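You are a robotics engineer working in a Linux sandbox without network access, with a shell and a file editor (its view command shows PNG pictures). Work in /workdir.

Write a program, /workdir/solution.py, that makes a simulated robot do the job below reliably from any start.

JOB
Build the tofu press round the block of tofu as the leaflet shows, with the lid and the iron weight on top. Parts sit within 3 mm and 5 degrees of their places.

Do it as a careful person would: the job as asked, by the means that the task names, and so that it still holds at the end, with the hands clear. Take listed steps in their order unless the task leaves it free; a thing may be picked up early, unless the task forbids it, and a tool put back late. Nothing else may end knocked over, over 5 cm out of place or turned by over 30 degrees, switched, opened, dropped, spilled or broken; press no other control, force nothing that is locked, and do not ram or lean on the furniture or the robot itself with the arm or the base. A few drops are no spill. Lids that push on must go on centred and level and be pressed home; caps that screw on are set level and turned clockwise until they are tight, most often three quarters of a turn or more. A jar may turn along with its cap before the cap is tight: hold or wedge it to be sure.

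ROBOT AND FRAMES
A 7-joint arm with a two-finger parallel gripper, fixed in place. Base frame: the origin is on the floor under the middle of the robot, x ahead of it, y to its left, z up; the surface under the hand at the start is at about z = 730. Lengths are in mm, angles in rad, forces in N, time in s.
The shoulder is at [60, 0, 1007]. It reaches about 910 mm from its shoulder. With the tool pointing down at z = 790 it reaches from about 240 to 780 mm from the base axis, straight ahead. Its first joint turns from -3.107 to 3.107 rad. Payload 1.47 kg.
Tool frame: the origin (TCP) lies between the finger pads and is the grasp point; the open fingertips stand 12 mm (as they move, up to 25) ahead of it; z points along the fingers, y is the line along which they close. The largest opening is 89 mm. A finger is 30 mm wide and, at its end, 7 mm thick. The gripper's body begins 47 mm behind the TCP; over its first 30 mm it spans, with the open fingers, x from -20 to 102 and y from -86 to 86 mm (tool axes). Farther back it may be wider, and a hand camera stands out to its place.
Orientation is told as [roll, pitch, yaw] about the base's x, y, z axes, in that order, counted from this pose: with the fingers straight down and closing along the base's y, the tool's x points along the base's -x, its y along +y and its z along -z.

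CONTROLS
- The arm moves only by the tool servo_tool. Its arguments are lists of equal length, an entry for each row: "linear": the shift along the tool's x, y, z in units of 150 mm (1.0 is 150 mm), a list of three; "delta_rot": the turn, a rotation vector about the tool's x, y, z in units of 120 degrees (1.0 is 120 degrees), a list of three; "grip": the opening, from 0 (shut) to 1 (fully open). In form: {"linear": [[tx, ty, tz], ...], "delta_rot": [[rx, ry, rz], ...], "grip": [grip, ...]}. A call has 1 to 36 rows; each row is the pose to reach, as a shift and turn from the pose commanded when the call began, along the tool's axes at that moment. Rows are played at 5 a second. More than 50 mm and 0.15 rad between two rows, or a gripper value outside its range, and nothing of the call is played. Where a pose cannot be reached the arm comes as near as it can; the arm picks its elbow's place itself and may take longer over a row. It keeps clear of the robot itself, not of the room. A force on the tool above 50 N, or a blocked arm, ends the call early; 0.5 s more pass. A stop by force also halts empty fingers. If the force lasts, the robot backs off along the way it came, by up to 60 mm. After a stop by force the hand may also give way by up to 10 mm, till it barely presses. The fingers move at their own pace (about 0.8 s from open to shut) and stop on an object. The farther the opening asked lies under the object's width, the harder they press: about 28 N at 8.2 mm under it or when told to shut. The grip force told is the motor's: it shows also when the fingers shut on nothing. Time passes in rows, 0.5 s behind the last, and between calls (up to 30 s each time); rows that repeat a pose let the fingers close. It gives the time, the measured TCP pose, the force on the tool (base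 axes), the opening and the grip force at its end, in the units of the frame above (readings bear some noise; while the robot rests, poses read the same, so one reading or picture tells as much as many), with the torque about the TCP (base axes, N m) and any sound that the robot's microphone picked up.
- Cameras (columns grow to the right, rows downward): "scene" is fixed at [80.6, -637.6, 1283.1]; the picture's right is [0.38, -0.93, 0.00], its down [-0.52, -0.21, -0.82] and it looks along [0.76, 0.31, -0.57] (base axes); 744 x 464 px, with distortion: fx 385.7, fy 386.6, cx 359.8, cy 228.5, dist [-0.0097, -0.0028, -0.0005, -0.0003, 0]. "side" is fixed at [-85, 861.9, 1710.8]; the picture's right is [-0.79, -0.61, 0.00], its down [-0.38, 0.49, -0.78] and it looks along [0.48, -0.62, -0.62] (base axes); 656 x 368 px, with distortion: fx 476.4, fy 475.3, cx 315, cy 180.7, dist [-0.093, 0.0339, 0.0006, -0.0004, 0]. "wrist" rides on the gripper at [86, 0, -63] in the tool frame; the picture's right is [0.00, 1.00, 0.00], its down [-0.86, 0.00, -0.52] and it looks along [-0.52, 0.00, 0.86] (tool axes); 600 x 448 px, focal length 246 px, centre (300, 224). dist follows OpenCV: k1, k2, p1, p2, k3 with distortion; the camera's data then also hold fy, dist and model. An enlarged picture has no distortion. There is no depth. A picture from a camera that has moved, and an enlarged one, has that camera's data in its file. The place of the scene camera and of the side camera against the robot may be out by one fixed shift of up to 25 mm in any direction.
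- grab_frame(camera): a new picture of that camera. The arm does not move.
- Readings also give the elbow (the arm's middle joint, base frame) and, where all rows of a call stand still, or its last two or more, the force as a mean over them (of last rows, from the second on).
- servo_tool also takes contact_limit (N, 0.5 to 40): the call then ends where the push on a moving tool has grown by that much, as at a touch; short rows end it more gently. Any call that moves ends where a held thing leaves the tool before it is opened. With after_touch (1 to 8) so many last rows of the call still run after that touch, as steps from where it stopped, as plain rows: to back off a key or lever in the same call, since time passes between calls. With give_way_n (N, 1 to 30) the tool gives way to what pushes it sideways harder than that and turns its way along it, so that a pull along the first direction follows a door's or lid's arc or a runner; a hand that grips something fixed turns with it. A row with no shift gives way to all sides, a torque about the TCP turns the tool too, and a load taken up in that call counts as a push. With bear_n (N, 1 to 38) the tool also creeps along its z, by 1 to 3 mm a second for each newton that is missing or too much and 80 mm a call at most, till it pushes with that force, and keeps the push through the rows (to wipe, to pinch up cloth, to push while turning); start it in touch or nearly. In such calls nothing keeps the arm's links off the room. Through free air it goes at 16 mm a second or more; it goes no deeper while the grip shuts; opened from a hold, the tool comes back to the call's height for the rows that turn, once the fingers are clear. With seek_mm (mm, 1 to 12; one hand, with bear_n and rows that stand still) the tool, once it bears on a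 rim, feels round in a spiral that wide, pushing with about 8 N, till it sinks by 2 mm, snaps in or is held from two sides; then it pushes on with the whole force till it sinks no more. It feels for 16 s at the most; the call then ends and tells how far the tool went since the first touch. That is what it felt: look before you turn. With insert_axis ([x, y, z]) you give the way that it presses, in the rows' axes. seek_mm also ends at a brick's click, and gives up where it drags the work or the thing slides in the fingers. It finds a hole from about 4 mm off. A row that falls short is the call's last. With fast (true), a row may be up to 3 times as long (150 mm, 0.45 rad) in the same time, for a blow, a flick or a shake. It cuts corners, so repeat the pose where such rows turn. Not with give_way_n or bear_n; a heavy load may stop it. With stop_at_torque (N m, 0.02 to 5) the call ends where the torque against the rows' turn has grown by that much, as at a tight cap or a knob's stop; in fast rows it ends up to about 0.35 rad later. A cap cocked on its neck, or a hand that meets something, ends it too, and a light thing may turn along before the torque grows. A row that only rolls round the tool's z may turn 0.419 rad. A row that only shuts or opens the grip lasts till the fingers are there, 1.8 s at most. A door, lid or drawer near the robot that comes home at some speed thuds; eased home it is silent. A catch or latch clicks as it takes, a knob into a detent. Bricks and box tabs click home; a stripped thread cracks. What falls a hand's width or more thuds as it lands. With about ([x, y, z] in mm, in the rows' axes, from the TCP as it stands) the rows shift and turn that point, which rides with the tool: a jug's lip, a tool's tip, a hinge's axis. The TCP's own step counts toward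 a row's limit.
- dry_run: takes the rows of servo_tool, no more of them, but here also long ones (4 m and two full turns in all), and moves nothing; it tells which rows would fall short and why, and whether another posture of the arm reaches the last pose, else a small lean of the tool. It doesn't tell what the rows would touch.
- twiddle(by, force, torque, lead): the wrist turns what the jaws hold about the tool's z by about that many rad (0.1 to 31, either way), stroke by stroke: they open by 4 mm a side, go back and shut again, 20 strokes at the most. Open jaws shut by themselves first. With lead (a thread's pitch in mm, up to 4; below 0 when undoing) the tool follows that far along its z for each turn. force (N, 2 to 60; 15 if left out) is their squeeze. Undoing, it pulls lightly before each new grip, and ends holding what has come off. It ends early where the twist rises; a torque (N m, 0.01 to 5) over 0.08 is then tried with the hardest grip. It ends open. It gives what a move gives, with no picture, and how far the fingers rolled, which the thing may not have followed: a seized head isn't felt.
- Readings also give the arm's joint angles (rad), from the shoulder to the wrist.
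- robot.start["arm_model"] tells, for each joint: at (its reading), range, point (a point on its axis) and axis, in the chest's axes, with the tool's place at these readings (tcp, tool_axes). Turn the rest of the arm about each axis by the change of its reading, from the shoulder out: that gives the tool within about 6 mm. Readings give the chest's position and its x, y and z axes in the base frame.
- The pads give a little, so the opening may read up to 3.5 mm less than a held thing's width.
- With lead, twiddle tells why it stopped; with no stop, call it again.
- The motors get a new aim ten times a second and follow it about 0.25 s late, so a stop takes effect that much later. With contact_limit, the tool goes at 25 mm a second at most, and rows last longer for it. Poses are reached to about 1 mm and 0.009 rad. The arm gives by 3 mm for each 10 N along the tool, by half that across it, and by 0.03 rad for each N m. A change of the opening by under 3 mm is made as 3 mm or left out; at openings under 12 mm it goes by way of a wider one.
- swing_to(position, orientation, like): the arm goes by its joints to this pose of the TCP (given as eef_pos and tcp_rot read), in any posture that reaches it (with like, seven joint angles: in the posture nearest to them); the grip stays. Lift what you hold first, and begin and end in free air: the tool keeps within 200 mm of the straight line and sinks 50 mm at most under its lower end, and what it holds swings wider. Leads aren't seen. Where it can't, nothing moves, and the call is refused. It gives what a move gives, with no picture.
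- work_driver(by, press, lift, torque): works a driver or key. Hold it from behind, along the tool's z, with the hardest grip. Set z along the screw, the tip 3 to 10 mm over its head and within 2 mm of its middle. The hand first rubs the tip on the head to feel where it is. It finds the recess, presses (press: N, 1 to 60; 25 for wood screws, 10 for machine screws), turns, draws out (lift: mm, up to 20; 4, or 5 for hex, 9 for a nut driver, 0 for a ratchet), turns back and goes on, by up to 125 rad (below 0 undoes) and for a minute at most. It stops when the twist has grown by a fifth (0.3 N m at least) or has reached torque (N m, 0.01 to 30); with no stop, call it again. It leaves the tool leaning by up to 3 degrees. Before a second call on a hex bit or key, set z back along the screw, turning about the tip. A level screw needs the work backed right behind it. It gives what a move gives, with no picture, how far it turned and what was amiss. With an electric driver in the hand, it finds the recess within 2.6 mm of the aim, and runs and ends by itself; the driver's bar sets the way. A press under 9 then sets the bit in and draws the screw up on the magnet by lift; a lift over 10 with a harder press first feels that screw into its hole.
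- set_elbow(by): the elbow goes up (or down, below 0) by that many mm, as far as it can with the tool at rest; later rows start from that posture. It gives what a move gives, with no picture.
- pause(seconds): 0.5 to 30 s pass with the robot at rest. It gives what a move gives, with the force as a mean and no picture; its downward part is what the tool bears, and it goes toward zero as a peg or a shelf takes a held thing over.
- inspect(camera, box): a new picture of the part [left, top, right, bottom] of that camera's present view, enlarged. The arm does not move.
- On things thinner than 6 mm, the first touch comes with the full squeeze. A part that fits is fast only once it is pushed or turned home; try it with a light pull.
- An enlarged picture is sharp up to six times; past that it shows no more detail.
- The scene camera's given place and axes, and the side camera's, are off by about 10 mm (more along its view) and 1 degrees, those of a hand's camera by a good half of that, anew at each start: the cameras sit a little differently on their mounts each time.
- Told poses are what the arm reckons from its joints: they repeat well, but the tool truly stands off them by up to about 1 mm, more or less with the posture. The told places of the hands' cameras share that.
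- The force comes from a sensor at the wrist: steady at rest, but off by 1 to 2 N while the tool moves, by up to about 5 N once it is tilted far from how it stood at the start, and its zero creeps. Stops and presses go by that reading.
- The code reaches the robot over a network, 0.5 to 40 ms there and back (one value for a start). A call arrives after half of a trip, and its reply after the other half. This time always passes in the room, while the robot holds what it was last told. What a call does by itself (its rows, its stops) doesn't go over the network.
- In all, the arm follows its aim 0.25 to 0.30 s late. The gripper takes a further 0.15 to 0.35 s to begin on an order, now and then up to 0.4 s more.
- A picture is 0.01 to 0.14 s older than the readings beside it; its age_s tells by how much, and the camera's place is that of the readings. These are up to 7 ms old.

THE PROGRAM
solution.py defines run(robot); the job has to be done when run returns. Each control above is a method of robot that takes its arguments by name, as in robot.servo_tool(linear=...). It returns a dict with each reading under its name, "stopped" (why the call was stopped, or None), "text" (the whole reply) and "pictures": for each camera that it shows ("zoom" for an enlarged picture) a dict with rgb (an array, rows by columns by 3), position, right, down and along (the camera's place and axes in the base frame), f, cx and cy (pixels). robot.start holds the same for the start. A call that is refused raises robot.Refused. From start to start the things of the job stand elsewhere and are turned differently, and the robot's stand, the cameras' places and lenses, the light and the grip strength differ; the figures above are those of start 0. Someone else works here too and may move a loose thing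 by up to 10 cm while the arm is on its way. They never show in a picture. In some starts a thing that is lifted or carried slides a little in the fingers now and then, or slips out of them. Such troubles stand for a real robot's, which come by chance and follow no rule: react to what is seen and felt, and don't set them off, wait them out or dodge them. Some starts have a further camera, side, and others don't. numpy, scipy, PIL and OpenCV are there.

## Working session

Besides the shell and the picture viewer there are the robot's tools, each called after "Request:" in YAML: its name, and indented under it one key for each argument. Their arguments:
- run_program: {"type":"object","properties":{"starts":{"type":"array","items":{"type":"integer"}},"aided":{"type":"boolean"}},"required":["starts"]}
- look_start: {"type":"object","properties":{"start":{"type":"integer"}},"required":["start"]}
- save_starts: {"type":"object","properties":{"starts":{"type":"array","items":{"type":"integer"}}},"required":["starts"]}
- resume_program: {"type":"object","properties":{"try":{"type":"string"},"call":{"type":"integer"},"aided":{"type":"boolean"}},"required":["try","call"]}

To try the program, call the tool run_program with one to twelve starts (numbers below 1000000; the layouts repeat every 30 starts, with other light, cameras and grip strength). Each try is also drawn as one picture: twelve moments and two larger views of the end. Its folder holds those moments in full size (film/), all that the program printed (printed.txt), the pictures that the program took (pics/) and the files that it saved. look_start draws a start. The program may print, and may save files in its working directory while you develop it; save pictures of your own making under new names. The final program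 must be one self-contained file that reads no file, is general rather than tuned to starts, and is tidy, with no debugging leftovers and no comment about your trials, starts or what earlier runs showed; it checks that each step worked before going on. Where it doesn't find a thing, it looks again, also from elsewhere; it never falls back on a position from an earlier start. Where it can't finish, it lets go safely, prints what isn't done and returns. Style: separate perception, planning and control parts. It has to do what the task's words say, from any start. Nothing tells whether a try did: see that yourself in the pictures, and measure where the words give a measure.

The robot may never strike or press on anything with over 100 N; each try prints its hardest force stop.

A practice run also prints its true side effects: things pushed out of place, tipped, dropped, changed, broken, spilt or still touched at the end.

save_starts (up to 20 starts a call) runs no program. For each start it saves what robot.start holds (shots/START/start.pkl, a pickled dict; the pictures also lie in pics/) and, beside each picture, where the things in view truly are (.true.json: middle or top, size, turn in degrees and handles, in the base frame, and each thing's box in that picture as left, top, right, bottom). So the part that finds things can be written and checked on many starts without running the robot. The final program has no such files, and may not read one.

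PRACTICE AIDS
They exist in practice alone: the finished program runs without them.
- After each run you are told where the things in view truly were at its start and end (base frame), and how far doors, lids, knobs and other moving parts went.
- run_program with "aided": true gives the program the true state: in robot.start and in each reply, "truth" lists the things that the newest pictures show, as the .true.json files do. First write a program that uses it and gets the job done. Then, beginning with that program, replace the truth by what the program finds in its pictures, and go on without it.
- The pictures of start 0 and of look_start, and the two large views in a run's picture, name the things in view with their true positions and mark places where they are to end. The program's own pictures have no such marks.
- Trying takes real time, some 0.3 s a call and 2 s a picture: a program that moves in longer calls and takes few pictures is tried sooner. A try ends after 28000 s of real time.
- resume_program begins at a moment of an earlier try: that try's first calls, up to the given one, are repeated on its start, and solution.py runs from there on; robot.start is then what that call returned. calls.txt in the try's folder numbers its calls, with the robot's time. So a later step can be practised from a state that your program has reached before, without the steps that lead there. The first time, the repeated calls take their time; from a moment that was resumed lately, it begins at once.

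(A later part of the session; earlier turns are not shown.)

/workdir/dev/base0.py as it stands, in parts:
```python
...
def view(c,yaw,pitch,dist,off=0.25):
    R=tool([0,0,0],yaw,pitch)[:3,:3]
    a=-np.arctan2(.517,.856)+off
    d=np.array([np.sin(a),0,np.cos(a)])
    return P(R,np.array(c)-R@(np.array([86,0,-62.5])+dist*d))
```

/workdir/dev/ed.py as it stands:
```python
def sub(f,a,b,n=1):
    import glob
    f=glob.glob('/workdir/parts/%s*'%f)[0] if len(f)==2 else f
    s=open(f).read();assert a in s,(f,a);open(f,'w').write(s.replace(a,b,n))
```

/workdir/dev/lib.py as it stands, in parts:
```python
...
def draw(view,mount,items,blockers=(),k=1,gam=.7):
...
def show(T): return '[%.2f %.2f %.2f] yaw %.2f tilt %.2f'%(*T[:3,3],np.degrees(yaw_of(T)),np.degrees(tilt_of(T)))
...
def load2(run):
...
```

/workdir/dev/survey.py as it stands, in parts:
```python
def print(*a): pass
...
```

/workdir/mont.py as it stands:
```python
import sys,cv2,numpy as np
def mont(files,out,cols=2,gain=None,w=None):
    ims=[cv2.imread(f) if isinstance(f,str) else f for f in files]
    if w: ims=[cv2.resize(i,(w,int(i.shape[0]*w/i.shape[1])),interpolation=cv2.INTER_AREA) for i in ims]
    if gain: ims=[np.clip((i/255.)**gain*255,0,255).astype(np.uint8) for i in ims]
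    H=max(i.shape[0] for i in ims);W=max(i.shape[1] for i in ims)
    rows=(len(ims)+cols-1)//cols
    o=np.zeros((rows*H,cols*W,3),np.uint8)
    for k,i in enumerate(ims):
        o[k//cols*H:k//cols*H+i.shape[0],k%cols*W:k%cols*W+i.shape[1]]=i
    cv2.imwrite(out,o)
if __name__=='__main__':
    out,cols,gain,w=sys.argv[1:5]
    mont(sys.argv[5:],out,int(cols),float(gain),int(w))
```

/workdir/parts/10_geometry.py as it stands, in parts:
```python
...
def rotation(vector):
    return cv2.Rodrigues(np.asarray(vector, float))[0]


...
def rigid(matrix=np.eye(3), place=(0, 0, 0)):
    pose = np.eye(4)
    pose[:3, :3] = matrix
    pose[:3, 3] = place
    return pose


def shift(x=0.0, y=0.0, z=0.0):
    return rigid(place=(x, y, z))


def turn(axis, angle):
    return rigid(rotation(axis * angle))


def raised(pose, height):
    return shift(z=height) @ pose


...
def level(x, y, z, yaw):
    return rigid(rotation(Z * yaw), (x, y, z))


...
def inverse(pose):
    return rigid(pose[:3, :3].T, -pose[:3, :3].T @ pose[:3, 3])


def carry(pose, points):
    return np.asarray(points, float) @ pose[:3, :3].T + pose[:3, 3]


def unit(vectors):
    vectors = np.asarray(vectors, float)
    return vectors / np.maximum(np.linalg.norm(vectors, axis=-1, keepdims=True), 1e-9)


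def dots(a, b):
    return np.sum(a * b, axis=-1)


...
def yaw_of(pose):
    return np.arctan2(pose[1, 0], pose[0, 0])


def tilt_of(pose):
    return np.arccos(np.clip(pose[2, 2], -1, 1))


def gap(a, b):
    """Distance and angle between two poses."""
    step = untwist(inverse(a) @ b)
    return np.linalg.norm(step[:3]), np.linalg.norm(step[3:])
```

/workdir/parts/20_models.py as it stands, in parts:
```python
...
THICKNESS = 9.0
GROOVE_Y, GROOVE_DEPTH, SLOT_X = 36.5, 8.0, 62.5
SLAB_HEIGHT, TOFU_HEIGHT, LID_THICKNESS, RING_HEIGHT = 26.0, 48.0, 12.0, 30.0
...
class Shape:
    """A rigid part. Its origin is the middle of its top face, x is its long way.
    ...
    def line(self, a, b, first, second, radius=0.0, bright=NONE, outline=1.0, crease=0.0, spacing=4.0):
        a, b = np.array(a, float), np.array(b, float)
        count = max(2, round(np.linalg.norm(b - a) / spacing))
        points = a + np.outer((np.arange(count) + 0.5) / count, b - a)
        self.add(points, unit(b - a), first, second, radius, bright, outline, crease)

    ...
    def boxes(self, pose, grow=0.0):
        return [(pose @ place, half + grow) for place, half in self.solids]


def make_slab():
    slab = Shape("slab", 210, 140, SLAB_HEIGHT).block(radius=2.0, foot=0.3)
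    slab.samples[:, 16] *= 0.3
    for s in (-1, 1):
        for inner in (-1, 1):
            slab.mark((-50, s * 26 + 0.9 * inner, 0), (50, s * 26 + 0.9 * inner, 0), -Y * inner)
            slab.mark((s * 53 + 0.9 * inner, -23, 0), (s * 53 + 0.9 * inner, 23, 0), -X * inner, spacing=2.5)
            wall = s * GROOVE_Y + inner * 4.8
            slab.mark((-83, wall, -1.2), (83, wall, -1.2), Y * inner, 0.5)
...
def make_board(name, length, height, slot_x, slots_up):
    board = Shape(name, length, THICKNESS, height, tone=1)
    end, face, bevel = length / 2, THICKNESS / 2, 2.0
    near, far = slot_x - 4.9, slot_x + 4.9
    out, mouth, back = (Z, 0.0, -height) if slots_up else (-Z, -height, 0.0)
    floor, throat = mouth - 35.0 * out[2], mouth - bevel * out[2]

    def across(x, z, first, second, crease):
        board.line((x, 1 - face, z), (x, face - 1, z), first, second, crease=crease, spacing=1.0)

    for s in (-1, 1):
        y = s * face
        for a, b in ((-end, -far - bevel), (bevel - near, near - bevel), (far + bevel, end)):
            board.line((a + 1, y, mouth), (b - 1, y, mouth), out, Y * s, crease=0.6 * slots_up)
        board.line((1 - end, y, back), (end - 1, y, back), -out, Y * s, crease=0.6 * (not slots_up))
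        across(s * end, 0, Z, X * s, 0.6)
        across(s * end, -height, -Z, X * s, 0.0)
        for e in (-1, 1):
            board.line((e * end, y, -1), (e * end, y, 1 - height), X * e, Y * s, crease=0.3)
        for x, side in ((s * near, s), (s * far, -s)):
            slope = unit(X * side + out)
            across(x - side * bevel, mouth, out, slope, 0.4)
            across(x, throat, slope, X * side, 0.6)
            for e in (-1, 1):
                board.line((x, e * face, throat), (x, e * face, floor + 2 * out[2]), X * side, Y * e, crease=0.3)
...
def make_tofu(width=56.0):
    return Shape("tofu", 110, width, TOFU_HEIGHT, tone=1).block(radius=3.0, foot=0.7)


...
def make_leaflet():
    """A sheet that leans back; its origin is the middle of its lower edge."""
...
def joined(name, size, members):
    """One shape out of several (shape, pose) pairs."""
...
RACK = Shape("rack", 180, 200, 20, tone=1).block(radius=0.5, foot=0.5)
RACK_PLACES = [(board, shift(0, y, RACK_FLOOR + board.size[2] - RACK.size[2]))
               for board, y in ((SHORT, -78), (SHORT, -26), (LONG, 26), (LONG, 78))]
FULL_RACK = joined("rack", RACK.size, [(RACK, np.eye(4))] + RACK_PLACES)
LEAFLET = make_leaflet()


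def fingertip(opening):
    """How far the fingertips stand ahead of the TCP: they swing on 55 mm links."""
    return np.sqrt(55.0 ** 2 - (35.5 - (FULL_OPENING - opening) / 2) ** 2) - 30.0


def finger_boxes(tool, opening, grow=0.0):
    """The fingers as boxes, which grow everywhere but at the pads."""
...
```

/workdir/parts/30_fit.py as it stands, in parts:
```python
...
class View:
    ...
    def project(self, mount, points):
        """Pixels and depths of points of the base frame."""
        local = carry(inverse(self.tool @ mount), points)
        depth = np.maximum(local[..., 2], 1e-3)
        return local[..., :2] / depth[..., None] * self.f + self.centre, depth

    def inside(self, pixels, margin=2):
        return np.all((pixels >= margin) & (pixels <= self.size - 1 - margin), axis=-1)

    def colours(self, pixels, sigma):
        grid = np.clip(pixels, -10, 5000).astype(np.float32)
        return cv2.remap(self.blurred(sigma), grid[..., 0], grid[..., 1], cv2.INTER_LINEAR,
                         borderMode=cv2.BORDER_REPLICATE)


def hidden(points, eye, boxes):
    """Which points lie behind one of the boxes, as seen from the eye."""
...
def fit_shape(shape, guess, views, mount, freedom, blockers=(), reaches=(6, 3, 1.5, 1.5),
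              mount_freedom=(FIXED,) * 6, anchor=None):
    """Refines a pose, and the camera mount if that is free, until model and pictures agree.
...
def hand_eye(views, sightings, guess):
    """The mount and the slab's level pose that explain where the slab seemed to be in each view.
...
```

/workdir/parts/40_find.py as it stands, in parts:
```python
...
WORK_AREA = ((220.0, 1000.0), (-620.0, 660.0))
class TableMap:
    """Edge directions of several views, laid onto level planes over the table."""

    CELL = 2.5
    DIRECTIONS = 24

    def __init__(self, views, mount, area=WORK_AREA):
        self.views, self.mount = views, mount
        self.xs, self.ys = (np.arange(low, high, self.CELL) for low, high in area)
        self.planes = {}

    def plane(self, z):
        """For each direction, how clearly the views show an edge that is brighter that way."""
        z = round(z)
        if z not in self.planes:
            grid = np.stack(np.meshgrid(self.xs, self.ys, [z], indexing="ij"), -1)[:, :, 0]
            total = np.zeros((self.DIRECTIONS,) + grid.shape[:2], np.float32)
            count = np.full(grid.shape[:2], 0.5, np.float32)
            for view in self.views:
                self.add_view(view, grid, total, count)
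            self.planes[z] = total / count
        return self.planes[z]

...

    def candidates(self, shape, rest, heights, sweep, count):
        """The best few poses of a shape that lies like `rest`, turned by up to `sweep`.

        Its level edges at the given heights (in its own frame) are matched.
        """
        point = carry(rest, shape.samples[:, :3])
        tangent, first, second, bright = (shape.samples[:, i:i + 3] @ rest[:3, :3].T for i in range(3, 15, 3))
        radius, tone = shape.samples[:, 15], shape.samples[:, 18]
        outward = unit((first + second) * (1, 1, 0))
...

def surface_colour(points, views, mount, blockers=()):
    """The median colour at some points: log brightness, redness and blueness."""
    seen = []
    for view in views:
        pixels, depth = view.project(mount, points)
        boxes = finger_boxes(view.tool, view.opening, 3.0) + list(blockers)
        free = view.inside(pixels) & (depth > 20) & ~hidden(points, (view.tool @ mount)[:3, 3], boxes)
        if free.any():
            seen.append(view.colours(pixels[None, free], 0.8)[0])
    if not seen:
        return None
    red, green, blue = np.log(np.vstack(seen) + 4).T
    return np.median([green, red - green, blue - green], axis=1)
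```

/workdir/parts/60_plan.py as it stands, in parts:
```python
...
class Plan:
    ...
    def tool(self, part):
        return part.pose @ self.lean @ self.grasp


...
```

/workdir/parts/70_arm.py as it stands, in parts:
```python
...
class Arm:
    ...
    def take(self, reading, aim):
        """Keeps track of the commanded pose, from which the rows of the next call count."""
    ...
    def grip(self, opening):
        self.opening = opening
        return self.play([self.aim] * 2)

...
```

```bash
cd /workdir; rm -rf parts_old; cp -r parts parts_old; python3 - <<'E'
exec(open('dev/ed.py').read())
# ---- models
sub('20','''        for a, b in ((-end, -far - bevel), (bevel - near, near - bevel), (far + bevel, end)):
            board.line((a + 1, y, mouth), (b - 1, y, mouth), out, Y * s, crease=0.6 * slots_up)
''','''        for a, b in ((-end, -far - bevel), (bevel - near, near - bevel), (far + bevel, end)):
            board.line((a + 1, y, mouth), (b - 1, y, mouth), out, Y * s, crease=0.6 * slots_up)
        for e in (-1, 1):
            board.line((e * (near + 1), y, floor), (e * (far - 1), y, floor), out, Y * s, crease=0.3)
''')
sub('20','''    board = Shape(name, length, THICKNESS, height, tone=1)
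''','''    board = Shape(name, length, THICKNESS, height, tone=1)
    board.slot_x, board.slots_up = slot_x, slots_up
''')
sub('20','near, far = slot_x - 4.9, slot_x + 4.9','near, far = slot_x - SLOT_WIDTH / 2, slot_x + SLOT_WIDTH / 2')
sub('20','mouth - 35.0 * out[2]','mouth - SLOT_DEPTH * out[2]')
sub('20','GROOVE_Y, GROOVE_DEPTH, SLOT_X = 36.5, 8.0, 62.5','GROOVE_Y, GROOVE_DEPTH = 36.5, 8.0\nSLOT_X, SLOT_WIDTH, SLOT_DEPTH = 62.5, 9.8, 35.0')
sub('20','''        return [(pose @ place, half + grow) for place, half in self.solids]
''','''        return [(pose @ place, half + grow) for place, half in self.solids]

    def corners(self, pose):
        signs = np.array(list(itertools.product((-1, 1), repeat=3)))
        return np.vstack([carry(place, signs * half) for place, half in self.boxes(pose)])

    def lying(self, roll=0.0, height=0.0):
        """The pose of the part rolled about its long way, its middle over the origin and its lowest corner at a height."""
        pose = turn(X, roll) @ shift(z=self.size[2] / 2)
        return raised(pose, height - self.corners(pose)[:, 2].min())
''')
sub('20','''LEAFLET = make_leaflet()
''','''LEAFLET = make_leaflet()
BOARDS = (LONG, SHORT)
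''')
sub('20','''RACK_PLACES = [(board, shift(0, y, RACK_FLOOR + board.size[2] - RACK.size[2]))
               for board, y in ((SHORT, -78), (SHORT, -26), (LONG, 26), (LONG, 78))]
FULL_RACK = joined("rack", RACK.size, [(RACK, np.eye(4))] + RACK_PLACES)
''','''RACK_PLACES = [(board, shift(0, y, RACK_FLOOR + board.size[2] - RACK.size[2]))
               for board, y in ((LONG, 78), (LONG, 26), (SHORT, -26), (SHORT, -78))]
''')
# ---- find
sub('40','''            self.planes[z] = total / count
''','''            self.planes[z] = (255 * total / count).astype(np.uint8)
''')
s=open('parts/40_find.py').read()
a=s.index('    def candidates');b=s.index('def surface_colour')
s=s[:a]+'''    def candidates(self, shape, rest, sweep, count):
        """The best few poses of a shape that lies like `rest`, turned by up to `sweep`.

        The edges of its upper faces are matched, each on the plane nearest to it.
        """
        point = carry(rest, shape.samples[:, :3])
        tangent, first, second, bright = (shape.samples[:, i:i + 3] @ rest[:3, :3].T for i in range(3, 15, 3))
        radius, tone = shape.samples[:, 15], shape.samples[:, 18]
        outward = unit(np.cross(Z, tangent))
        outward *= np.sign(dots(outward, first + second))[:, None]
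        point = point + (outward + Z) * radius[:, None] * 0.8
        polar = bright.any(1) | (tone != 0)
        bright = np.where(bright.any(1)[:, None], bright, -outward * np.where(tone < 0, -1, 1)[:, None])
        z = rest[2, 3] + np.round((point[:, 2] - rest[2, 3]) / self.LAYER) * self.LAYER
        z = np.round(z / 4) * 4
        usable = (np.maximum(first[:, 2], second[:, 2]) > 0.5) & (np.abs(tangent[:, 2]) < 0.6)
        usable &= np.hypot(bright[:, 0], bright[:, 1]) > 0.5
        usable[usable] = ~hidden(point[usable], rest[:3, 3] + 1000 * Z, shape.boxes(rest, -1.3))
        cells = np.round(np.c_[point[:, :2] / 8, bright[:, :2]])[usable]
        chosen = np.flatnonzero(usable)[np.unique(cells, axis=0, return_index=True)[1]]

        extent = np.hypot(point[chosen, 0], point[chosen, 1]).max()
        pad = int(extent / self.CELL) + 2
        planes = {h: np.pad(self.plane(h), ((0, 0), (pad, pad), (pad, pad))) for h in set(z[chosen])}
        best = np.zeros((len(self.xs), len(self.ys)), np.uint32)
        best_yaw = np.zeros(best.shape)
        for yaw in np.linspace(0, sweep, max(1, int(sweep * extent / 5)), endpoint=False):
            spin = rotation(Z * yaw)
            steps = np.round(point[chosen] @ spin.T / self.CELL).astype(int) + pad
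            facing = (np.arctan2(bright[chosen, 1], bright[chosen, 0]) + yaw) * self.DIRECTIONS / (2 * np.pi)
            score = np.zeros_like(best)
            for (i, j, _), k, n in zip(steps, np.round(facing).astype(int), chosen):
                for flip in (0,) if polar[n] else (0, self.DIRECTIONS // 2):
                    score += planes[z[n]][(k + flip) % self.DIRECTIONS, i:i + len(self.xs), j:j + len(self.ys)]
            best_yaw[score > best] = yaw
            best = np.maximum(best, score)
        peaks = np.argwhere((best == ndimage.maximum_filter(best, 13)) & (best > 0))
        peaks = sorted(map(tuple, peaks), key=lambda p: best[p], reverse=True)[:count]
        return [level(self.xs[i], self.ys[j], 0, best_yaw[i, j]) @ rest for i, j in peaks]


'''+s[b:]
s=s.replace("    CELL = 2.5\n","    CELL, LAYER = 2.5, 8.0\n")
s=s.replace('''        z = rest[2, 3] + np.round((point[:, 2] - rest[2, 3]) / self.LAYER) * self.LAYER
        z = np.round(z / 4) * 4
''','''        z = TABLE_Z + 2 + np.round((point[:, 2] - TABLE_Z - 2) / self.LAYER) * self.LAYER
''')
s=s.replace("        z = round(z)\n","")
a=s.index('def surface_colour')
s=s[:a]+'''def point_colours(points, view, mount, blockers):
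    """Log brightness, redness and blueness at some points; NaN where they do not show."""
    pixels, depth = view.project(mount, points)
    boxes = finger_boxes(view.tool, view.opening, 3.0) + list(blockers)
    free = view.inside(pixels) & (depth > 20) & ~hidden(points, (view.tool @ mount)[:3, 3], boxes)
    red, green, blue = np.log(view.colours(pixels[None], 0.8)[0] + 4).T
    return np.where(free[:, None], np.c_[green, red - green, blue - green], np.nan)


def surface_colour(points, views, mount, blockers=()):
    """The median colour at some points, or None if none of them shows."""
    seen = np.vstack([point_colours(points, view, mount, blockers) for view in views])
    seen = seen[~np.isnan(seen[:, 0])]
    return np.median(seen, axis=0) if len(seen) else None


class BareMap:
    """How much bare table top there is round each place: the table's colour is the one that prevails."""

    CELL = 10.0

    def __init__(self, views, mount, table, blockers):
        self.xs, self.ys = (np.arange(low, high, self.CELL) for low, high in WORK_AREA)
        self.grid = np.stack(np.meshgrid(self.xs, self.ys, [table], indexing="ij"), -1)[:, :, 0]
        hues = np.array([point_colours(self.grid.reshape(-1, 3), view, mount, blockers)[:, 1:] for view in views])
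        shown = ~np.isnan(hues[..., 0])
        alike = np.linalg.norm(np.nan_to_num(hues) - np.median(hues[shown], axis=0), axis=2) < 0.16
        bare = (alike & shown).sum(0) > 0.5 * shown.sum(0)
        self.room = ndimage.distance_transform_edt(np.pad(bare.reshape(self.grid.shape[:2]), 1))[1:-1, 1:-1] * self.CELL
'''
open('parts/40_find.py','w').write(s)
E
cat > parts/45_scene.py <<'E'
# =============================================================================
# Perception: what is where
# =============================================================================

ON_TABLE = (12, 12, 1.0, FIXED, FIXED, 0.15)
STANDING = (12, 12, 2.5, 0.003, 0.003, 0.15)
LOOSE = (12, 12, 10, 0.15, 0.15, 0.15)
UNCALIBRATED = (12, 12, 12, 0.03, 0.03, 0.15)
BUILT_IN = (3, 3, 1.2, 0.003, 0.003, 0.03)
WIDE_REACHES = (10, 6, 3, 1.5, 1.5)
NEAR_REACHES = (5, 3, 1.5, 1.5)
SLIDES = [(sink, swing) for swing in (0, -7, 7) for sink in (0, 4, 9, 14)]

# The ways a part may lie, the usual one first: (roll in degrees, height over the table).
BOARD_RESTS = ((0, 8), (0, 0), (90, 0), (110, 0), (70, 0), (90, 20), (50, 10), (28, 10), (75, 26), (0, 24), (90, 80))
RESTS = {
    TOFU: ((0, 4), (0, 26), (90, 4)),
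    LONG: BOARD_RESTS,
    SHORT: BOARD_RESTS,
    LID: ((0, 0), (0, 16), (0, 74), (0, 96), (110, 0)),
    RING: ((0, 0), (0, 12), (0, 26), (0, 90), (90, 0)),
}


class Part:
    """A part of the press: where it is, and the places on the slab that it may take."""

    def __init__(self, shape, places):
        self.shape, self.places = shape, places
        self.name = shape.name
        self.pose = None
        self.place = None

    def corners(self):
        return self.shape.corners(self.pose)


def looks_right(shape, colour):
    """Whether a colour, taken against the slab's grey, can be that of the part."""
    bright, red, blue = colour
    if shape is RING:
        return bright < -0.5
    if shape is TOFU:
        return bright > 0.45 and red < 0.14 or bright > -0.6 and red > -0.04 and 0.06 < red - blue < 0.42
    return bright > -0.9 and red > 0.0 and red - blue > 0.2


def face_points(shape, pose):
    """Points spread over the part's upper face."""
    up = np.argmax(np.abs(pose[2, :3]))
    spread = [np.linspace(-0.33, 0.33, 4) if k != up else [0.5 * np.sign(pose[2, up])] for k in range(3)]
    return carry(pose, np.array(list(itertools.product(*spread))) * shape.size - Z * shape.size[2] / 2)


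def middle_of(shape, pose):
    return carry(pose, -Z * shape.size[2] / 2)


def levelled(pose, z=None):
    return level(pose[0, 3], pose[1, 3], pose[2, 3] if z is None else z, yaw_of(pose))


def facing(pose, like):
    """The pose of a symmetric thing, or that pose turned end for end, whichever is nearer to another."""
    return pose @ turn(Z, np.pi * (pose[:3, 0] @ like[:3, 0] < 0))


def misplacement(shape, pose, goal):
    """How far a part is off a goal: sideways and upward at its middle, and the angle."""
    miss = middle_of(shape, pose) - middle_of(shape, goal)
    angle = tilt_of(pose) if shape is RING else gap(facing(pose, goal), goal)[1]
    return np.hypot(*miss[:2]), miss[2], angle


def area_round(pose, reach):
    return [(centre - reach, centre + reach) for centre in pose[:2, 3]]


class Scene:
    def __init__(self):
        self.mount = NOMINAL_MOUNT
        self.table = TABLE_Z
        self.slab = self.rack = self.leaflet = self.grey = self.bare = None
        wall, lid = LONG.size[2] - GROOVE_DEPTH, TOFU_HEIGHT + LID_THICKNESS
        self.tofu = Part(TOFU, [shift(z=TOFU_HEIGHT)])
        grooves = [shift(0, s * GROOVE_Y, wall) for s in (-1, 1)]
        slots = [level(s * SLOT_X, 0, wall, deg(90)) for s in (-1, 1)]
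        self.boards = [Part(LONG, grooves), Part(LONG, grooves), Part(SHORT, slots), Part(SHORT, slots)]
        self.lid = Part(LID, [shift(z=lid)])
        self.ring = Part(RING, [shift(z=lid + RING_HEIGHT)])
        self.parts = [self.tofu, *self.boards, self.lid, self.ring]

    def placed(self):
        return [part for part in self.parts if part.place is not None]

    def loose(self):
        return [part for part in self.parts if part.place is None]

    def free_places(self, part):
        taken = [other.place for other in self.placed()]
        return [place for place in part.places if not any(place is t for t in taken)]

    def set_slab(self, pose):
        """The parts that are built in move with the slab."""
        for part in self.placed():
            part.pose = pose @ inverse(self.slab) @ part.pose
        self.slab = pose

    def boxes(self, without=(), grow=0.0):
        """Everything known that stands on the table."""
        things = [(SLAB, self.slab), (RACK, self.rack)] + [(p.shape, p.pose) for p in self.parts if p not in without]
        boxes = [b for shape, pose in things if pose is not None and shape not in without
                 for b in shape.boxes(pose, grow)]
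        if self.leaflet is not None:
            sheet = self.leaflet @ rigid(np.c_[X, np.cross(LEAFLET_UP, X), LEAFLET_UP])
            boxes.append((sheet @ shift(0, 20, 150), np.array([210, 22, 150]) + grow))
        return boxes

    def press(self):
        """The slab with the parts that are built in, as one shape."""
        members = [(part.shape, inverse(self.slab) @ part.pose) for part in self.placed()]
        return joined("press", SLAB.size, [(SLAB, np.eye(4)), *members])

    # ---- following things from picture to picture

    def track(self, part, views, guess=None, reaches=WIDE_REACHES):
        """Fits a part near where it was last seen. A rigid part is taken as upright if that fits as well."""
        guess = part.pose if guess is None else guess
        blockers = self.boxes([part], 1.5)
        fit = fit_shape(part.shape, guess, views, self.mount, LOOSE, blockers, reaches)
        if part.shape is not TOFU and min(tilt_of(guess), tilt_of(fit.pose)) < deg(4):
            start = levelled(guess if tilt_of(guess) < deg(4) else fit.pose)
            upright = fit_shape(part.shape, start, views, self.mount, STANDING, blockers, reaches)
            if upright.score > fit.score - 0.04:
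                return upright
        return fit

    def track_held(self, part, view, grip):
        """Fits a part between the pads, where it can only slide and swing. Tofu is as narrow as the grip."""
        shape = make_tofu(view.opening) if part.shape is TOFU else part.shape
        pose = view.tool @ inverse(grip.squared(inverse(part.pose) @ view.tool))
        across = view.tool[:3, 1]
        up = max(pose[:3, :3].T, key=lambda axis: abs(axis[2]) - abs(axis @ across))
        up = up * np.sign(up[2])
        pads = rigid(np.c_[np.cross(across, up), across, up], carry(view.tool, Z * (fingertip(view.opening) - 10)))
        held = inverse(pads) @ pose
        model = joined(shape.name, shape.size, [(shape, held)])
        freedom = (5, 1.2, 4, grip.play, 0.08, 0.1 if shape is LID else grip.play + 0.008)
        best = None
        for sink, swing in SLIDES:
            guess = pads @ turn(Y, deg(swing)) @ shift(z=-sink)
            fit = fit_shape(model, guess, [view], self.mount, freedom, self.boxes([part], 1.0), (6, 3, 1.5, 1.5))
            if fit.seen > 15 and (best is None or fit.score > best.score + 0.02):
                best = fit
            if best and best.score > 0.72 and gap(pads, best.pose)[0] < 2.5:
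                break
        if best:
            best.pose = best.pose @ held
        return best

    def track_press(self, views):
        anchor = levelled(self.slab, self.table + SLAB_HEIGHT)
        return fit_shape(self.press(), self.slab, views, self.mount, BUILT_IN,
                         self.boxes([SLAB, *self.placed()], 2.0), NEAR_REACHES, anchor=anchor)

    # ---- calibrating

    def sight_slab(self, view, area):
        """Where the slab seems to be in one view, before the camera is calibrated."""
        fits = self.search(TableMap([view], self.mount, area), SLAB, shift(z=SLAB_HEIGHT), np.pi, UNCALIBRATED, count=2)
        return next((fit for fit in fits if fit.seen > 100 and fit.score > 0.36), None)

    def spot_slab(self, views):
        fits = [fit for fit in (self.sight_slab(view, WORK_AREA) for view in views) if fit]
        if fits:
            self.slab = levelled(max(fits, key=lambda fit: fit.score * min(fit.seen, 250)).pose, TABLE_Z + SLAB_HEIGHT)
        return bool(fits)

    def calibrate(self, close_views, wide_views):
        """Finds how the hand camera sits on its mount, and the table's height, from views of the slab."""
        sightings = [(view, self.sight_slab(view, area_round(self.slab, 160))) for view in close_views]
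        sightings = [(view, facing(fit.pose, self.slab)) for view, fit in sightings if fit and fit.score > 0.55]
        if len(sightings) < 4:
            return False
        views, poses = zip(*sightings)
        mount, slab, error = hand_eye(views, poses, self.slab)
        fit = fit_shape(SLAB, slab, [*views, *wide_views], mount, (20, 20, 0.2, FIXED, FIXED, 0.1), (),
                        (3, 2, 1.5, 1.5), (3, 3, 3, 0.006, 0.006, 0.006))
        if error > 1.0 or fit.score < 0.3:
            return False
        self.slab, self.mount, self.table = fit.pose, fit.mount, fit.pose[2, 3] - SLAB_HEIGHT
        middle = np.array([(x, y, 0) for x in range(-45, 46, 15) for y in (-18, -8, 8, 18)])
        self.grey = surface_colour(carry(self.slab, middle), views, self.mount)
        return True

    # ---- searching

    def search(self, table_map, shape, rest, sweep, freedom=ON_TABLE, without=(), count=3):
        """Fits of the likeliest places of a shape, the best first."""
        blockers = self.boxes([shape, *without], 1.5)
        fits = [fit_shape(shape, guess, table_map.views, self.mount, freedom, blockers, (8, 4, 2, 1.5))
                for guess in table_map.candidates(shape, raised(rest, self.table), sweep, count)]
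        return sorted((fit for fit in fits if fit.seen > 15), key=lambda fit: -fit.score)

    def find_press(self, table_map):
        """Finds the slab again, with what is built on it."""
        fits = self.search(table_map, self.press(), shift(z=SLAB_HEIGHT), 2 * np.pi, without=[SLAB, *self.placed()])
        if not fits or fits[0].score < 0.45:
            return False
        self.set_slab(facing(fits[0].pose, self.slab))
        return True

    def find_leaflet(self, table_map):
        fits = self.search(table_map, LEAFLET, np.eye(4), 2 * np.pi)
        if fits and fits[0].score > 0.35:
            self.leaflet = fits[0].pose

    def find_rack(self, table_map, members):
        """Finds the rack with some boards in it, given as (board, place) pairs."""
        rack = joined(RACK.name, RACK.size, [(RACK, np.eye(4))] + [(board.shape, place) for board, place in members])
        fits = self.search(table_map, rack, shift(z=RACK.size[2]), 2 * np.pi, without=[RACK, *self.boards])
        if not fits or fits[0].score < 0.42:
            return False
        self.rack = fits[0].pose
        for board, place in members:
            board.pose = self.rack @ place
        return True

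    def is_plausible(self, part, pose, views):
        """Whether the part can lie there: over the table, not inside another thing, and in its own colour."""
        shape = part.shape
        points = np.vstack([face_points(shape, pose), middle_of(shape, pose)])
        if depth_inside(points, self.boxes([part, RACK])) > 2.5 or shape.corners(pose)[:, 2].min() < self.table - 6:
            return False
        colour = surface_colour(points[:-1], views, self.mount, self.boxes([part]))
        return colour is not None and looks_right(shape, colour - self.grey)

    def find_part(self, part, table_map):
        """Tries the ways that the part may lie until one fits well; otherwise takes the best."""
        shape, best = part.shape, None
        for roll, height in RESTS[shape]:
            sweep = 2 * np.pi if roll else np.pi * (shape is not RING)
            freedom = LOOSE if roll or height > 8 or shape is TOFU else STANDING
            for fit in self.search(table_map, shape, shape.lying(deg(roll), height), sweep, freedom, [part], 5):
                if fit.score > (best.score + 0.02 if best else 0.42) and self.is_plausible(part, fit.pose, table_map.views):
                    best = fit
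            if best and best.score > 0.62:
                break
        if best:
            part.pose = self.track(part, table_map.views, best.pose, NEAR_REACHES).pose
        return best is not None

    def still_there(self, part, views):
        """Follows a part that may have been pushed a little. Returns False if it has gone from its place."""
        fit = self.track(part, views)
        if fit.seen < 15:
            return True
        if fit.score < 0.5 or not self.is_plausible(part, fit.pose, views):
            return False
        part.pose = fit.pose
        return True

    def in_rack(self):
        """The boards that stand in the rack, as (board, place) pairs."""
        places = [(board, inverse(self.rack) @ board.pose) for board in self.boards
                  if board.place is None and board.pose is not None]
        return [(board, place) for board, place in places if tilt_of(place) < 0.1 and np.abs(place[:2, 3]).max() < 90]
E
python3 - <<'E'
exec(open('/workdir/dev/ed.py').read())
sub('10','''    return np.linalg.norm(step[:3]), np.linalg.norm(step[3:])
''','''    return np.linalg.norm(step[:3]), np.linalg.norm(step[3:])


def box_distances(points, pose, half):
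    """How far each point lies outside a box; below zero inside it."""
    beyond = np.abs((points - pose[:3, 3]) @ pose[:3, :3]) - half
    return np.linalg.norm(np.maximum(beyond, 0), axis=-1) + np.minimum(beyond.max(-1), 0)


def depth_inside(points, boxes):
    return -min(box_distances(points, *box).min() for box in boxes)
''')
E
cat > dev/t16.py <<'E'
exec(open('/workdir/dev/lib.py').read())
P,F=load2('022_start0')
f=[f for f in F if f['who']=='track_press'][-1]
sc=Scene();sc.mount=f['mount'];sc.slab=f['pose'];sc.table=730
V=[p['view'] for p in P[:6]]
middle = np.array([(x, y, 0) for x in range(-45, 46, 15) for y in (-18, -8, 8, 18)])
sc.grey=surface_colour(carry(sc.slab, middle),[p['view'] for p in P[6:11]],sc.mount)
t0=time.time();tm=TableMap(V,sc.mount);sc.find_leaflet(tm);print(show(sc.leaflet),time.time()-t0)
print(sc.find_rack(tm,[(b,p) for b,(_,p) in zip(sc.boards,RACK_PLACES)]),show(sc.rack),time.time()-t0)
for p in(sc.tofu,sc.lid,sc.ring): print(sc.find_part(p,tm),show(p.pose),time.time()-t0)
bm=BareMap(V,sc.mount,730,sc.boxes(grow=3));cv2.imwrite('pics/bare.png',cv2.resize(np.clip(bm.room*1.5+(bm.room>0)*40,0,255).astype(np.uint8)[::-1,::-1],None,fx=5,fy=5,interpolation=0))
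for p,pl in((sc.tofu,sc.tofu.places[0]),(sc.boards[1],sc.boards[1].places[0])): p.place=pl;p.pose=sc.slab@pl
V=[p['view'] for p in P[33:36]];b=sc.boards[0];tm=TableMap(V,sc.mount,area_round(b.pose,230));b.pose=None
for q in sc.boards[2:]: print(sc.still_there(q,V),show(q.pose))
for roll,h in RESTS[LONG]:
    print(roll,h,[(round(f.score,2),round(f.seen),show(f.pose),sc.is_plausible(b,f.pose,V)) for f in sc.search(tm,LONG,LONG.lying(deg(roll),h),2*np.pi,LOOSE,[b],5)[:2]],round(time.time()-t0,1))
print(sc.find_part(b,tm),show(b.pose),middle_of(LONG,b.pose))
E
python3 dev/t16.py
```

```text
[831.38 -15.21 728.07] yaw -89.54 tilt 0.00 0.7053799629211426
True [635.05 308.73 748.49] yaw -120.29 tilt 0.00 3.3261566162109375
True [387.56 29.94 776.62] yaw 162.20 tilt 3.49 4.941725492477417
True [682.51 -249.48 739.22] yaw 96.17 tilt 0.04 9.735188007354736
True [601.03 -313.80 756.76] yaw 6.90 tilt 0.00 11.58508586883545
False [612.60 321.84 806.49] yaw -120.29 tilt 0.00
False [567.70 348.07 806.49] yaw -120.29 tilt 0.00
0 8 [(np.float64(0.26), 465, '[674.63 276.56 820.30] yaw -119.96 tilt 2.64', np.True_), (np.float64(0.25), 519, '[689.16 301.04 819.83] yaw -120.79 tilt 2.17', np.True_)] 12.4
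0 0 [(np.float64(0.28), 483, '[721.10 344.82 809.30] yaw -31.03 tilt 5.49', False), (np.float64(0.27), 211, '[611.78 317.58 799.87] yaw -120.46 tilt 2.29', False)] 12.8
90 0 [(np.float64(0.86), 527, '[762.12 235.67 732.37] yaw 59.79 tilt 114.03', np.True_), (np.float64(0.5), 514, '[775.82 259.20 732.15] yaw 59.76 tilt 114.10', np.True_)] 13.0
110 0 [(np.float64(0.87), 527, '[762.10 235.67 732.34] yaw 59.79 tilt 114.15', np.True_), (np.float64(0.51), 516, '[748.21 211.94 732.46] yaw 59.82 tilt 114.24', np.True_)] 13.4
70 0 [(np.float64(0.62), 645, '[700.72 271.46 764.37] yaw -120.22 tilt 65.58', np.True_), (np.float64(0.49), 656, '[686.75 247.49 764.80] yaw -120.19 tilt 65.51', np.True_)] 13.7
90 20 [(np.float64(0.87), 527, '[762.10 235.68 732.36] yaw 59.79 tilt 114.12', np.True_), (np.float64(0.55), 168, '[587.45 340.42 745.40] yaw -120.22 tilt 90.71', False)] 14.0
50 10 [(np.float64(0.62), 646, '[700.70 271.44 764.46] yaw -120.22 tilt 65.54', np.True_), (np.float64(0.23), 320, '[605.37 321.47 799.72] yaw -119.52 tilt 41.20', np.False_)] 14.4
28 10 [(np.float64(0.29), 304, '[567.36 346.07 807.36] yaw 60.11 tilt 26.87', np.False_), (np.float64(0.26), 208, '[608.48 317.74 800.65] yaw 56.87 tilt 33.06', False)] 14.7
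75 26 [(np.float64(0.4), 570, '[762.81 232.72 780.42] yaw 59.67 tilt 71.03', np.True_), (np.float64(0.35), 495, '[626.30 313.82 764.00] yaw -119.84 tilt 89.34', np.True_)] 15.0
0 24 [(np.float64(0.3), 394, '[579.44 341.16 825.69] yaw -121.06 tilt 7.77', np.False_), (np.float64(0.25), 464, '[683.60 275.65 822.26] yaw 60.01 tilt 2.48', np.True_)] 15.3
90 80 [(np.float64(0.35), 362, '[657.89 91.95 817.90] yaw -113.91 tilt 89.92', np.True_), (np.float64(0.29), 484, '[610.21 319.04 806.24] yaw -123.31 tilt 108.57', np.True_)] 15.6
True [762.10 235.67 732.39] yaw 59.78 tilt 114.10 [731.334 253.579 748.314]
```

```bash
cd /workdir; cat >> dev/t16.py <<'E'
for q in sc.boards[2:]:
    f=sc.track(q,V);print(f.score,f.seen,show(f.pose),sc.is_plausible(q,f.pose,V),surface_colour(face_points(q.shape,f.pose),V,sc.mount,sc.boxes([q]))-sc.grey)
mont([draw(v,sc.mount,[(q.shape,sc.track(q,V).pose) for q in sc.boards[2:]],sc.boxes([q],1.5)[:3],k=2)[200:700,300:900] for v in V]+[cv2.resize(cv2.imread('pics/bare.png'),(600,500))],'pics/sf.png',2)
V=[p['view'] for p in P[:6]]
for q in (sc.lid,sc.ring): print(sc.track(q,V).score)
E
python3 dev/t16.py | tail -4
```

```text
0.8256932337816277 296.5 [612.35 320.63 806.35] yaw -120.25 tilt 0.05 False [ 0.322  0.052 -0.076]
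0.7508277142992295 269.79999999999995 [567.36 346.78 806.01] yaw -120.22 tilt 0.02 False [ 0.51   0.024 -0.036]
0.5483164218149277
0.6145587848606432
```

View /workdir/pics/sf.png

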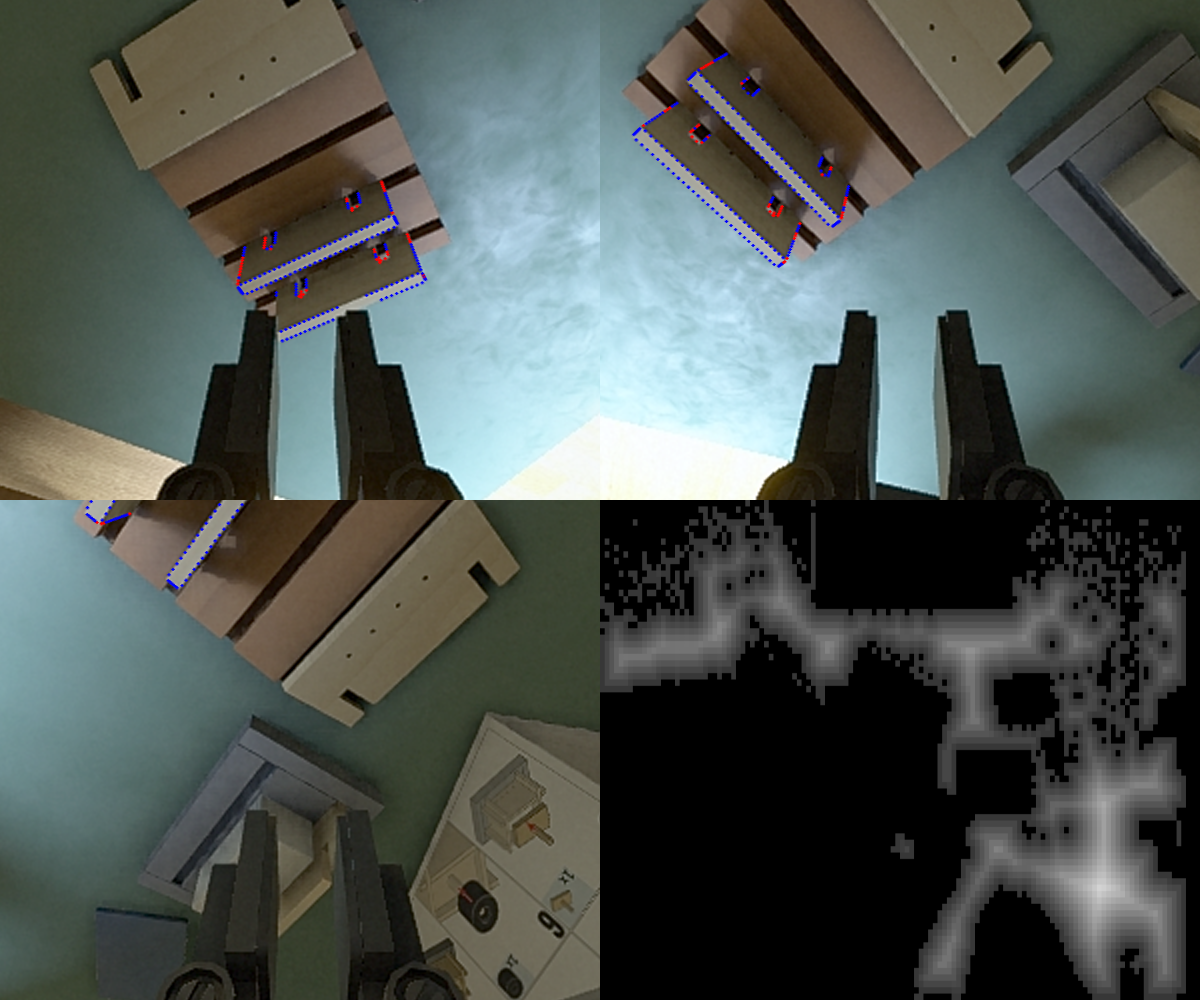

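```bash
cd /workdir; python3 - <<'E'
exec(open('dev/ed.py').read())
s=open('parts/40_find.py').read()
a=s.index('class BareMap')
s=s[:a].rstrip()+'\n'
s=s.replace('''    def candidates(self''','''    def bare_spots(self, table, grey, count=6):
        """The roomiest places within easy reach, where the green table top shows no edges, as (room, point)."""
        grid = self.grid(table)
        redness = np.array([point_colours(grid[::4, ::4].reshape(-1, 3), view, self.mount)[:, 1] for view in self.views])
        green = (redness < grey[1] - 0.1).sum(0) > 0.5 * np.isfinite(redness).sum(0)
        grid, edges = grid[::4, ::4], ndimage.maximum_filter(self.plane(table).max(0), 4)[::4, ::4]
        room = ndimage.distance_transform_edt(np.pad(green.reshape(edges.shape) & (edges < 70), 1))[1:-1, 1:-1]
        room *= 4 * self.CELL * (np.abs(np.hypot(grid[..., 0], grid[..., 1]) - 510) < 110)
        spots = []
        for _ in range(count):
            best = np.unravel_index(np.argmax(room), room.shape)
            spots.append((room[best], grid[best]))
            room = room * (np.linalg.norm(grid - grid[best], axis=2) > 110)
        return spots

    def candidates(self''')
s=s.replace('''    def plane(self, z):''','''    def grid(self, z):
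        return np.stack(np.meshgrid(self.xs, self.ys, [z], indexing="ij"), -1)[:, :, 0]

    def plane(self, z):''')
s=s.replace('''            grid = np.stack(np.meshgrid(self.xs, self.ys, [z], indexing="ij"), -1)[:, :, 0]
''','''            grid = self.grid(z)
''')
s=s.replace("def point_colours(points, view, mount, blockers):","def point_colours(points, view, mount, blockers=()):")
open('parts/40_find.py','w').write(s)
E
cat > dev/t17.py <<'E'
exec(open('/workdir/dev/lib.py').read())
ims=[]
for run in sys.argv[1:]:
    P,F=load2(run)
    f=[f for f in F if f['who']=='calibrate'][-1]
    middle = np.array([(x, y, 0) for x in range(-45, 46, 15) for y in (-18, -8, 8, 18)])
    grey=surface_colour(carry(f['pose'], middle),[p['view'] for p in P[6:11]],f['mount'])
    tm=TableMap([p['view'] for p in P[:6]],f['mount']);sp=tm.bare_spots(730,grey);print(run,[(round(r),*p[:2].astype(int).tolist()) for r,p in sp])
    g=tm.grid(730);red=np.array([point_colours(g.reshape(-1,3),v,tm.mount)[:,1] for v in tm.views]);gr=((red<grey[1]-.1).sum(0)>.5*np.isfinite(red).sum(0)).reshape(g.shape[:2])
    e=tm.plane(730).max(0);im=np.dstack([e,gr*70,(e>70)*255]).astype(np.uint8)
    for r,p in sp: cv2.circle(im,(int((p[1]+620)/2.5),int((p[0]-220)/2.5)),int(r/2.5),(255,255,255),1)
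    ims.append(im[::-1,::-1].copy())
mont(ims,'pics/sf.png',2)
E
python3 dev/t17.py 022_start0 022_start6 022_start11 022_start14 021_start1 015_start4
```

```text
022_start0 [(153, 370, 380), (146, 360, 240), (112, 450, -390), (106, 460, 170), (100, 310, 480), (89, 400, -230)]Traceback (most recent call last):
  File "/workdir/dev/t17.py", line 9, in <module>
    g=tm.grid(730);red=np.array([point_colours(g.reshape(-1,3),v,tm.mount)[:,1] for v in tm.views]);gr=((red<grey[1]-.1).sum(0)>.5*np.isfinite(red).sum(0)).reshape(g.shape[:2])
                                 ~~~~~~~~~~~~~^^^^^^^^^^^^^^^^^^^^^^^^^^^^
  File "/workdir/parts/40_find.py", line 119, in point_colours
    red, green, blue = np.log(view.colours(pixels[None], 0.8)[0] + 4).T
                              ~~~~~~~~~~~~^^^^^^^^^^^^^^^^^^^
  File "/workdir/parts/30_fit.py", line 40, in colours
    return cv2.remap(self.blurred(sigma), grid[..., 0], grid[..., 1], cv2.INTER_LINEAR,
           ~~~~~~~~~^^^^^^^^^^^^^^^^^^^^^^^^^^^^^^^^^^^^^^^^^^^^^^^^^^^^^^^^^^^^^^^^^^^
                     borderMode=cv2.BORDER_REPLICATE)
                     ^^^^^^^^^^^^^^^^^^^^^^^^^^^^^^^^
cv2.error: OpenCV(4.12.0) /io/opencv/modules/imgproc/src/imgwarp.cpp:1713: error: (-215:Assertion failed) dst.cols < SHRT_MAX && dst.rows < SHRT_MAX && src.cols < SHRT_MAX && src.rows < SHRT_MAX in function 'remap'
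```

View /workdir/pics/sf.png

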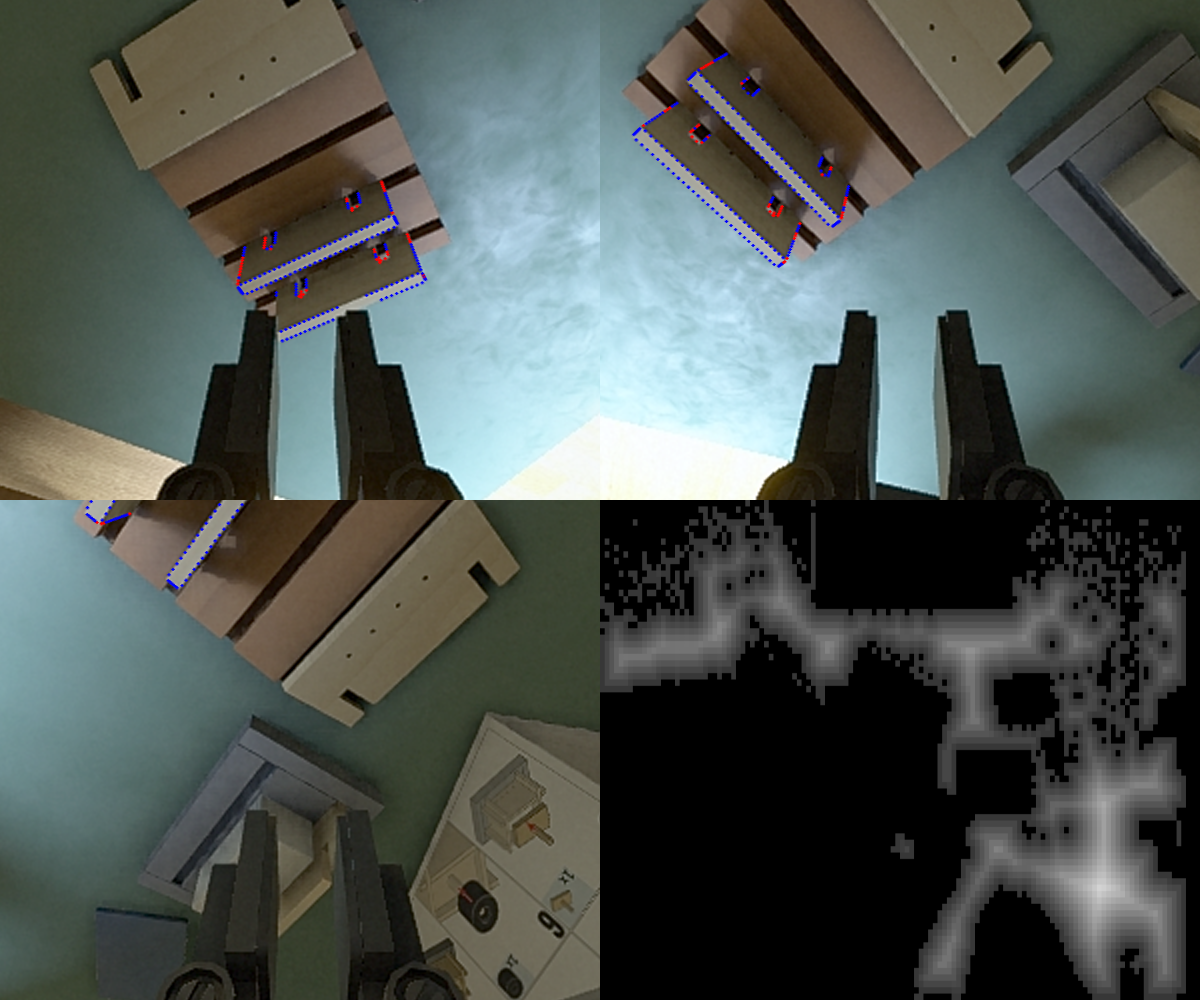

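```bash
cd /workdir; sed -i 's/g=tm.grid(730);/g=tm.grid(730)[::4,::4];/; s/\.reshape(g.shape\[:2\])$/.reshape(g.shape[:2]);gr=np.kron(gr,np.ones((4,4)))/' dev/t17.py; python3 dev/t17.py 022_start0 022_start6 022_start11 022_start14 021_start1 2>&1 | tail
```

```text
022_start0 [(153, 370, 380), (146, 360, 240), (112, 450, -390), (106, 460, 170), (100, 310, 480), (89, 400, -230)]
022_start6 [(171, 390, 370), (168, 380, 260), (110, 320, 460), (90, 430, 160), (71, 500, 360), (70, 280, 310)]
022_start11 [(160, 370, 220), (139, 350, 330), (139, 350, 450), (136, 390, 90), (130, 350, -340), (100, 310, -450)]
022_start14 [(180, 390, -360), (160, 370, 310), (150, 360, -250), (130, 350, 420), (112, 380, -130), (100, 310, -440)]
Traceback (most recent call last):
  File "/workdir/dev/t17.py", line 4, in <module>
    P,F=load2(run)
        ~~~~~^^^^^
  File "<string>", line 45, in load2
IndexError: list index out of range
```

View /workdir/pics/sf.png

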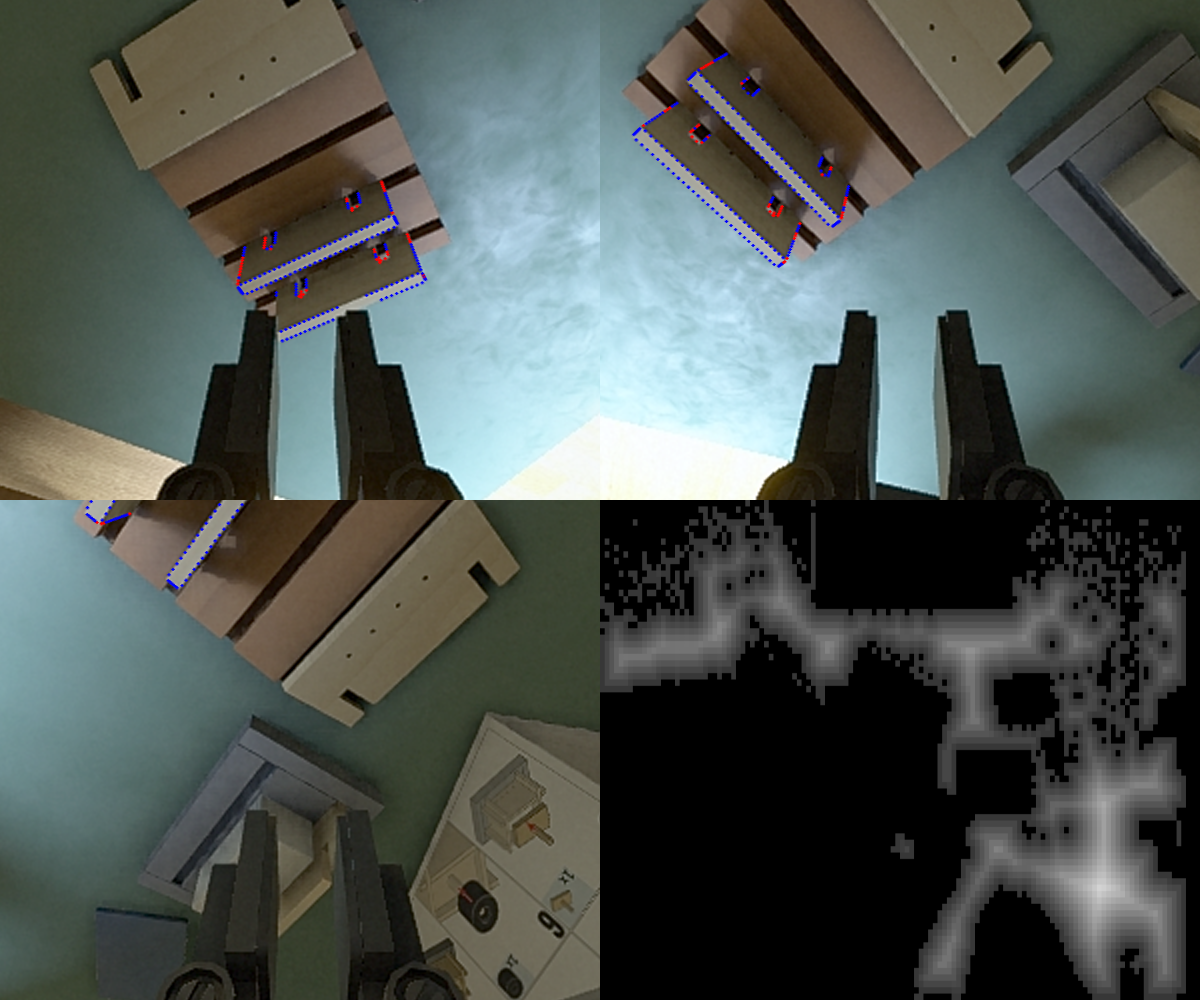

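```bash
cd /workdir; python3 dev/t17.py 022_start0 022_start6 022_start11 022_start14 >/dev/null && echo ok
```

```text
ok
```

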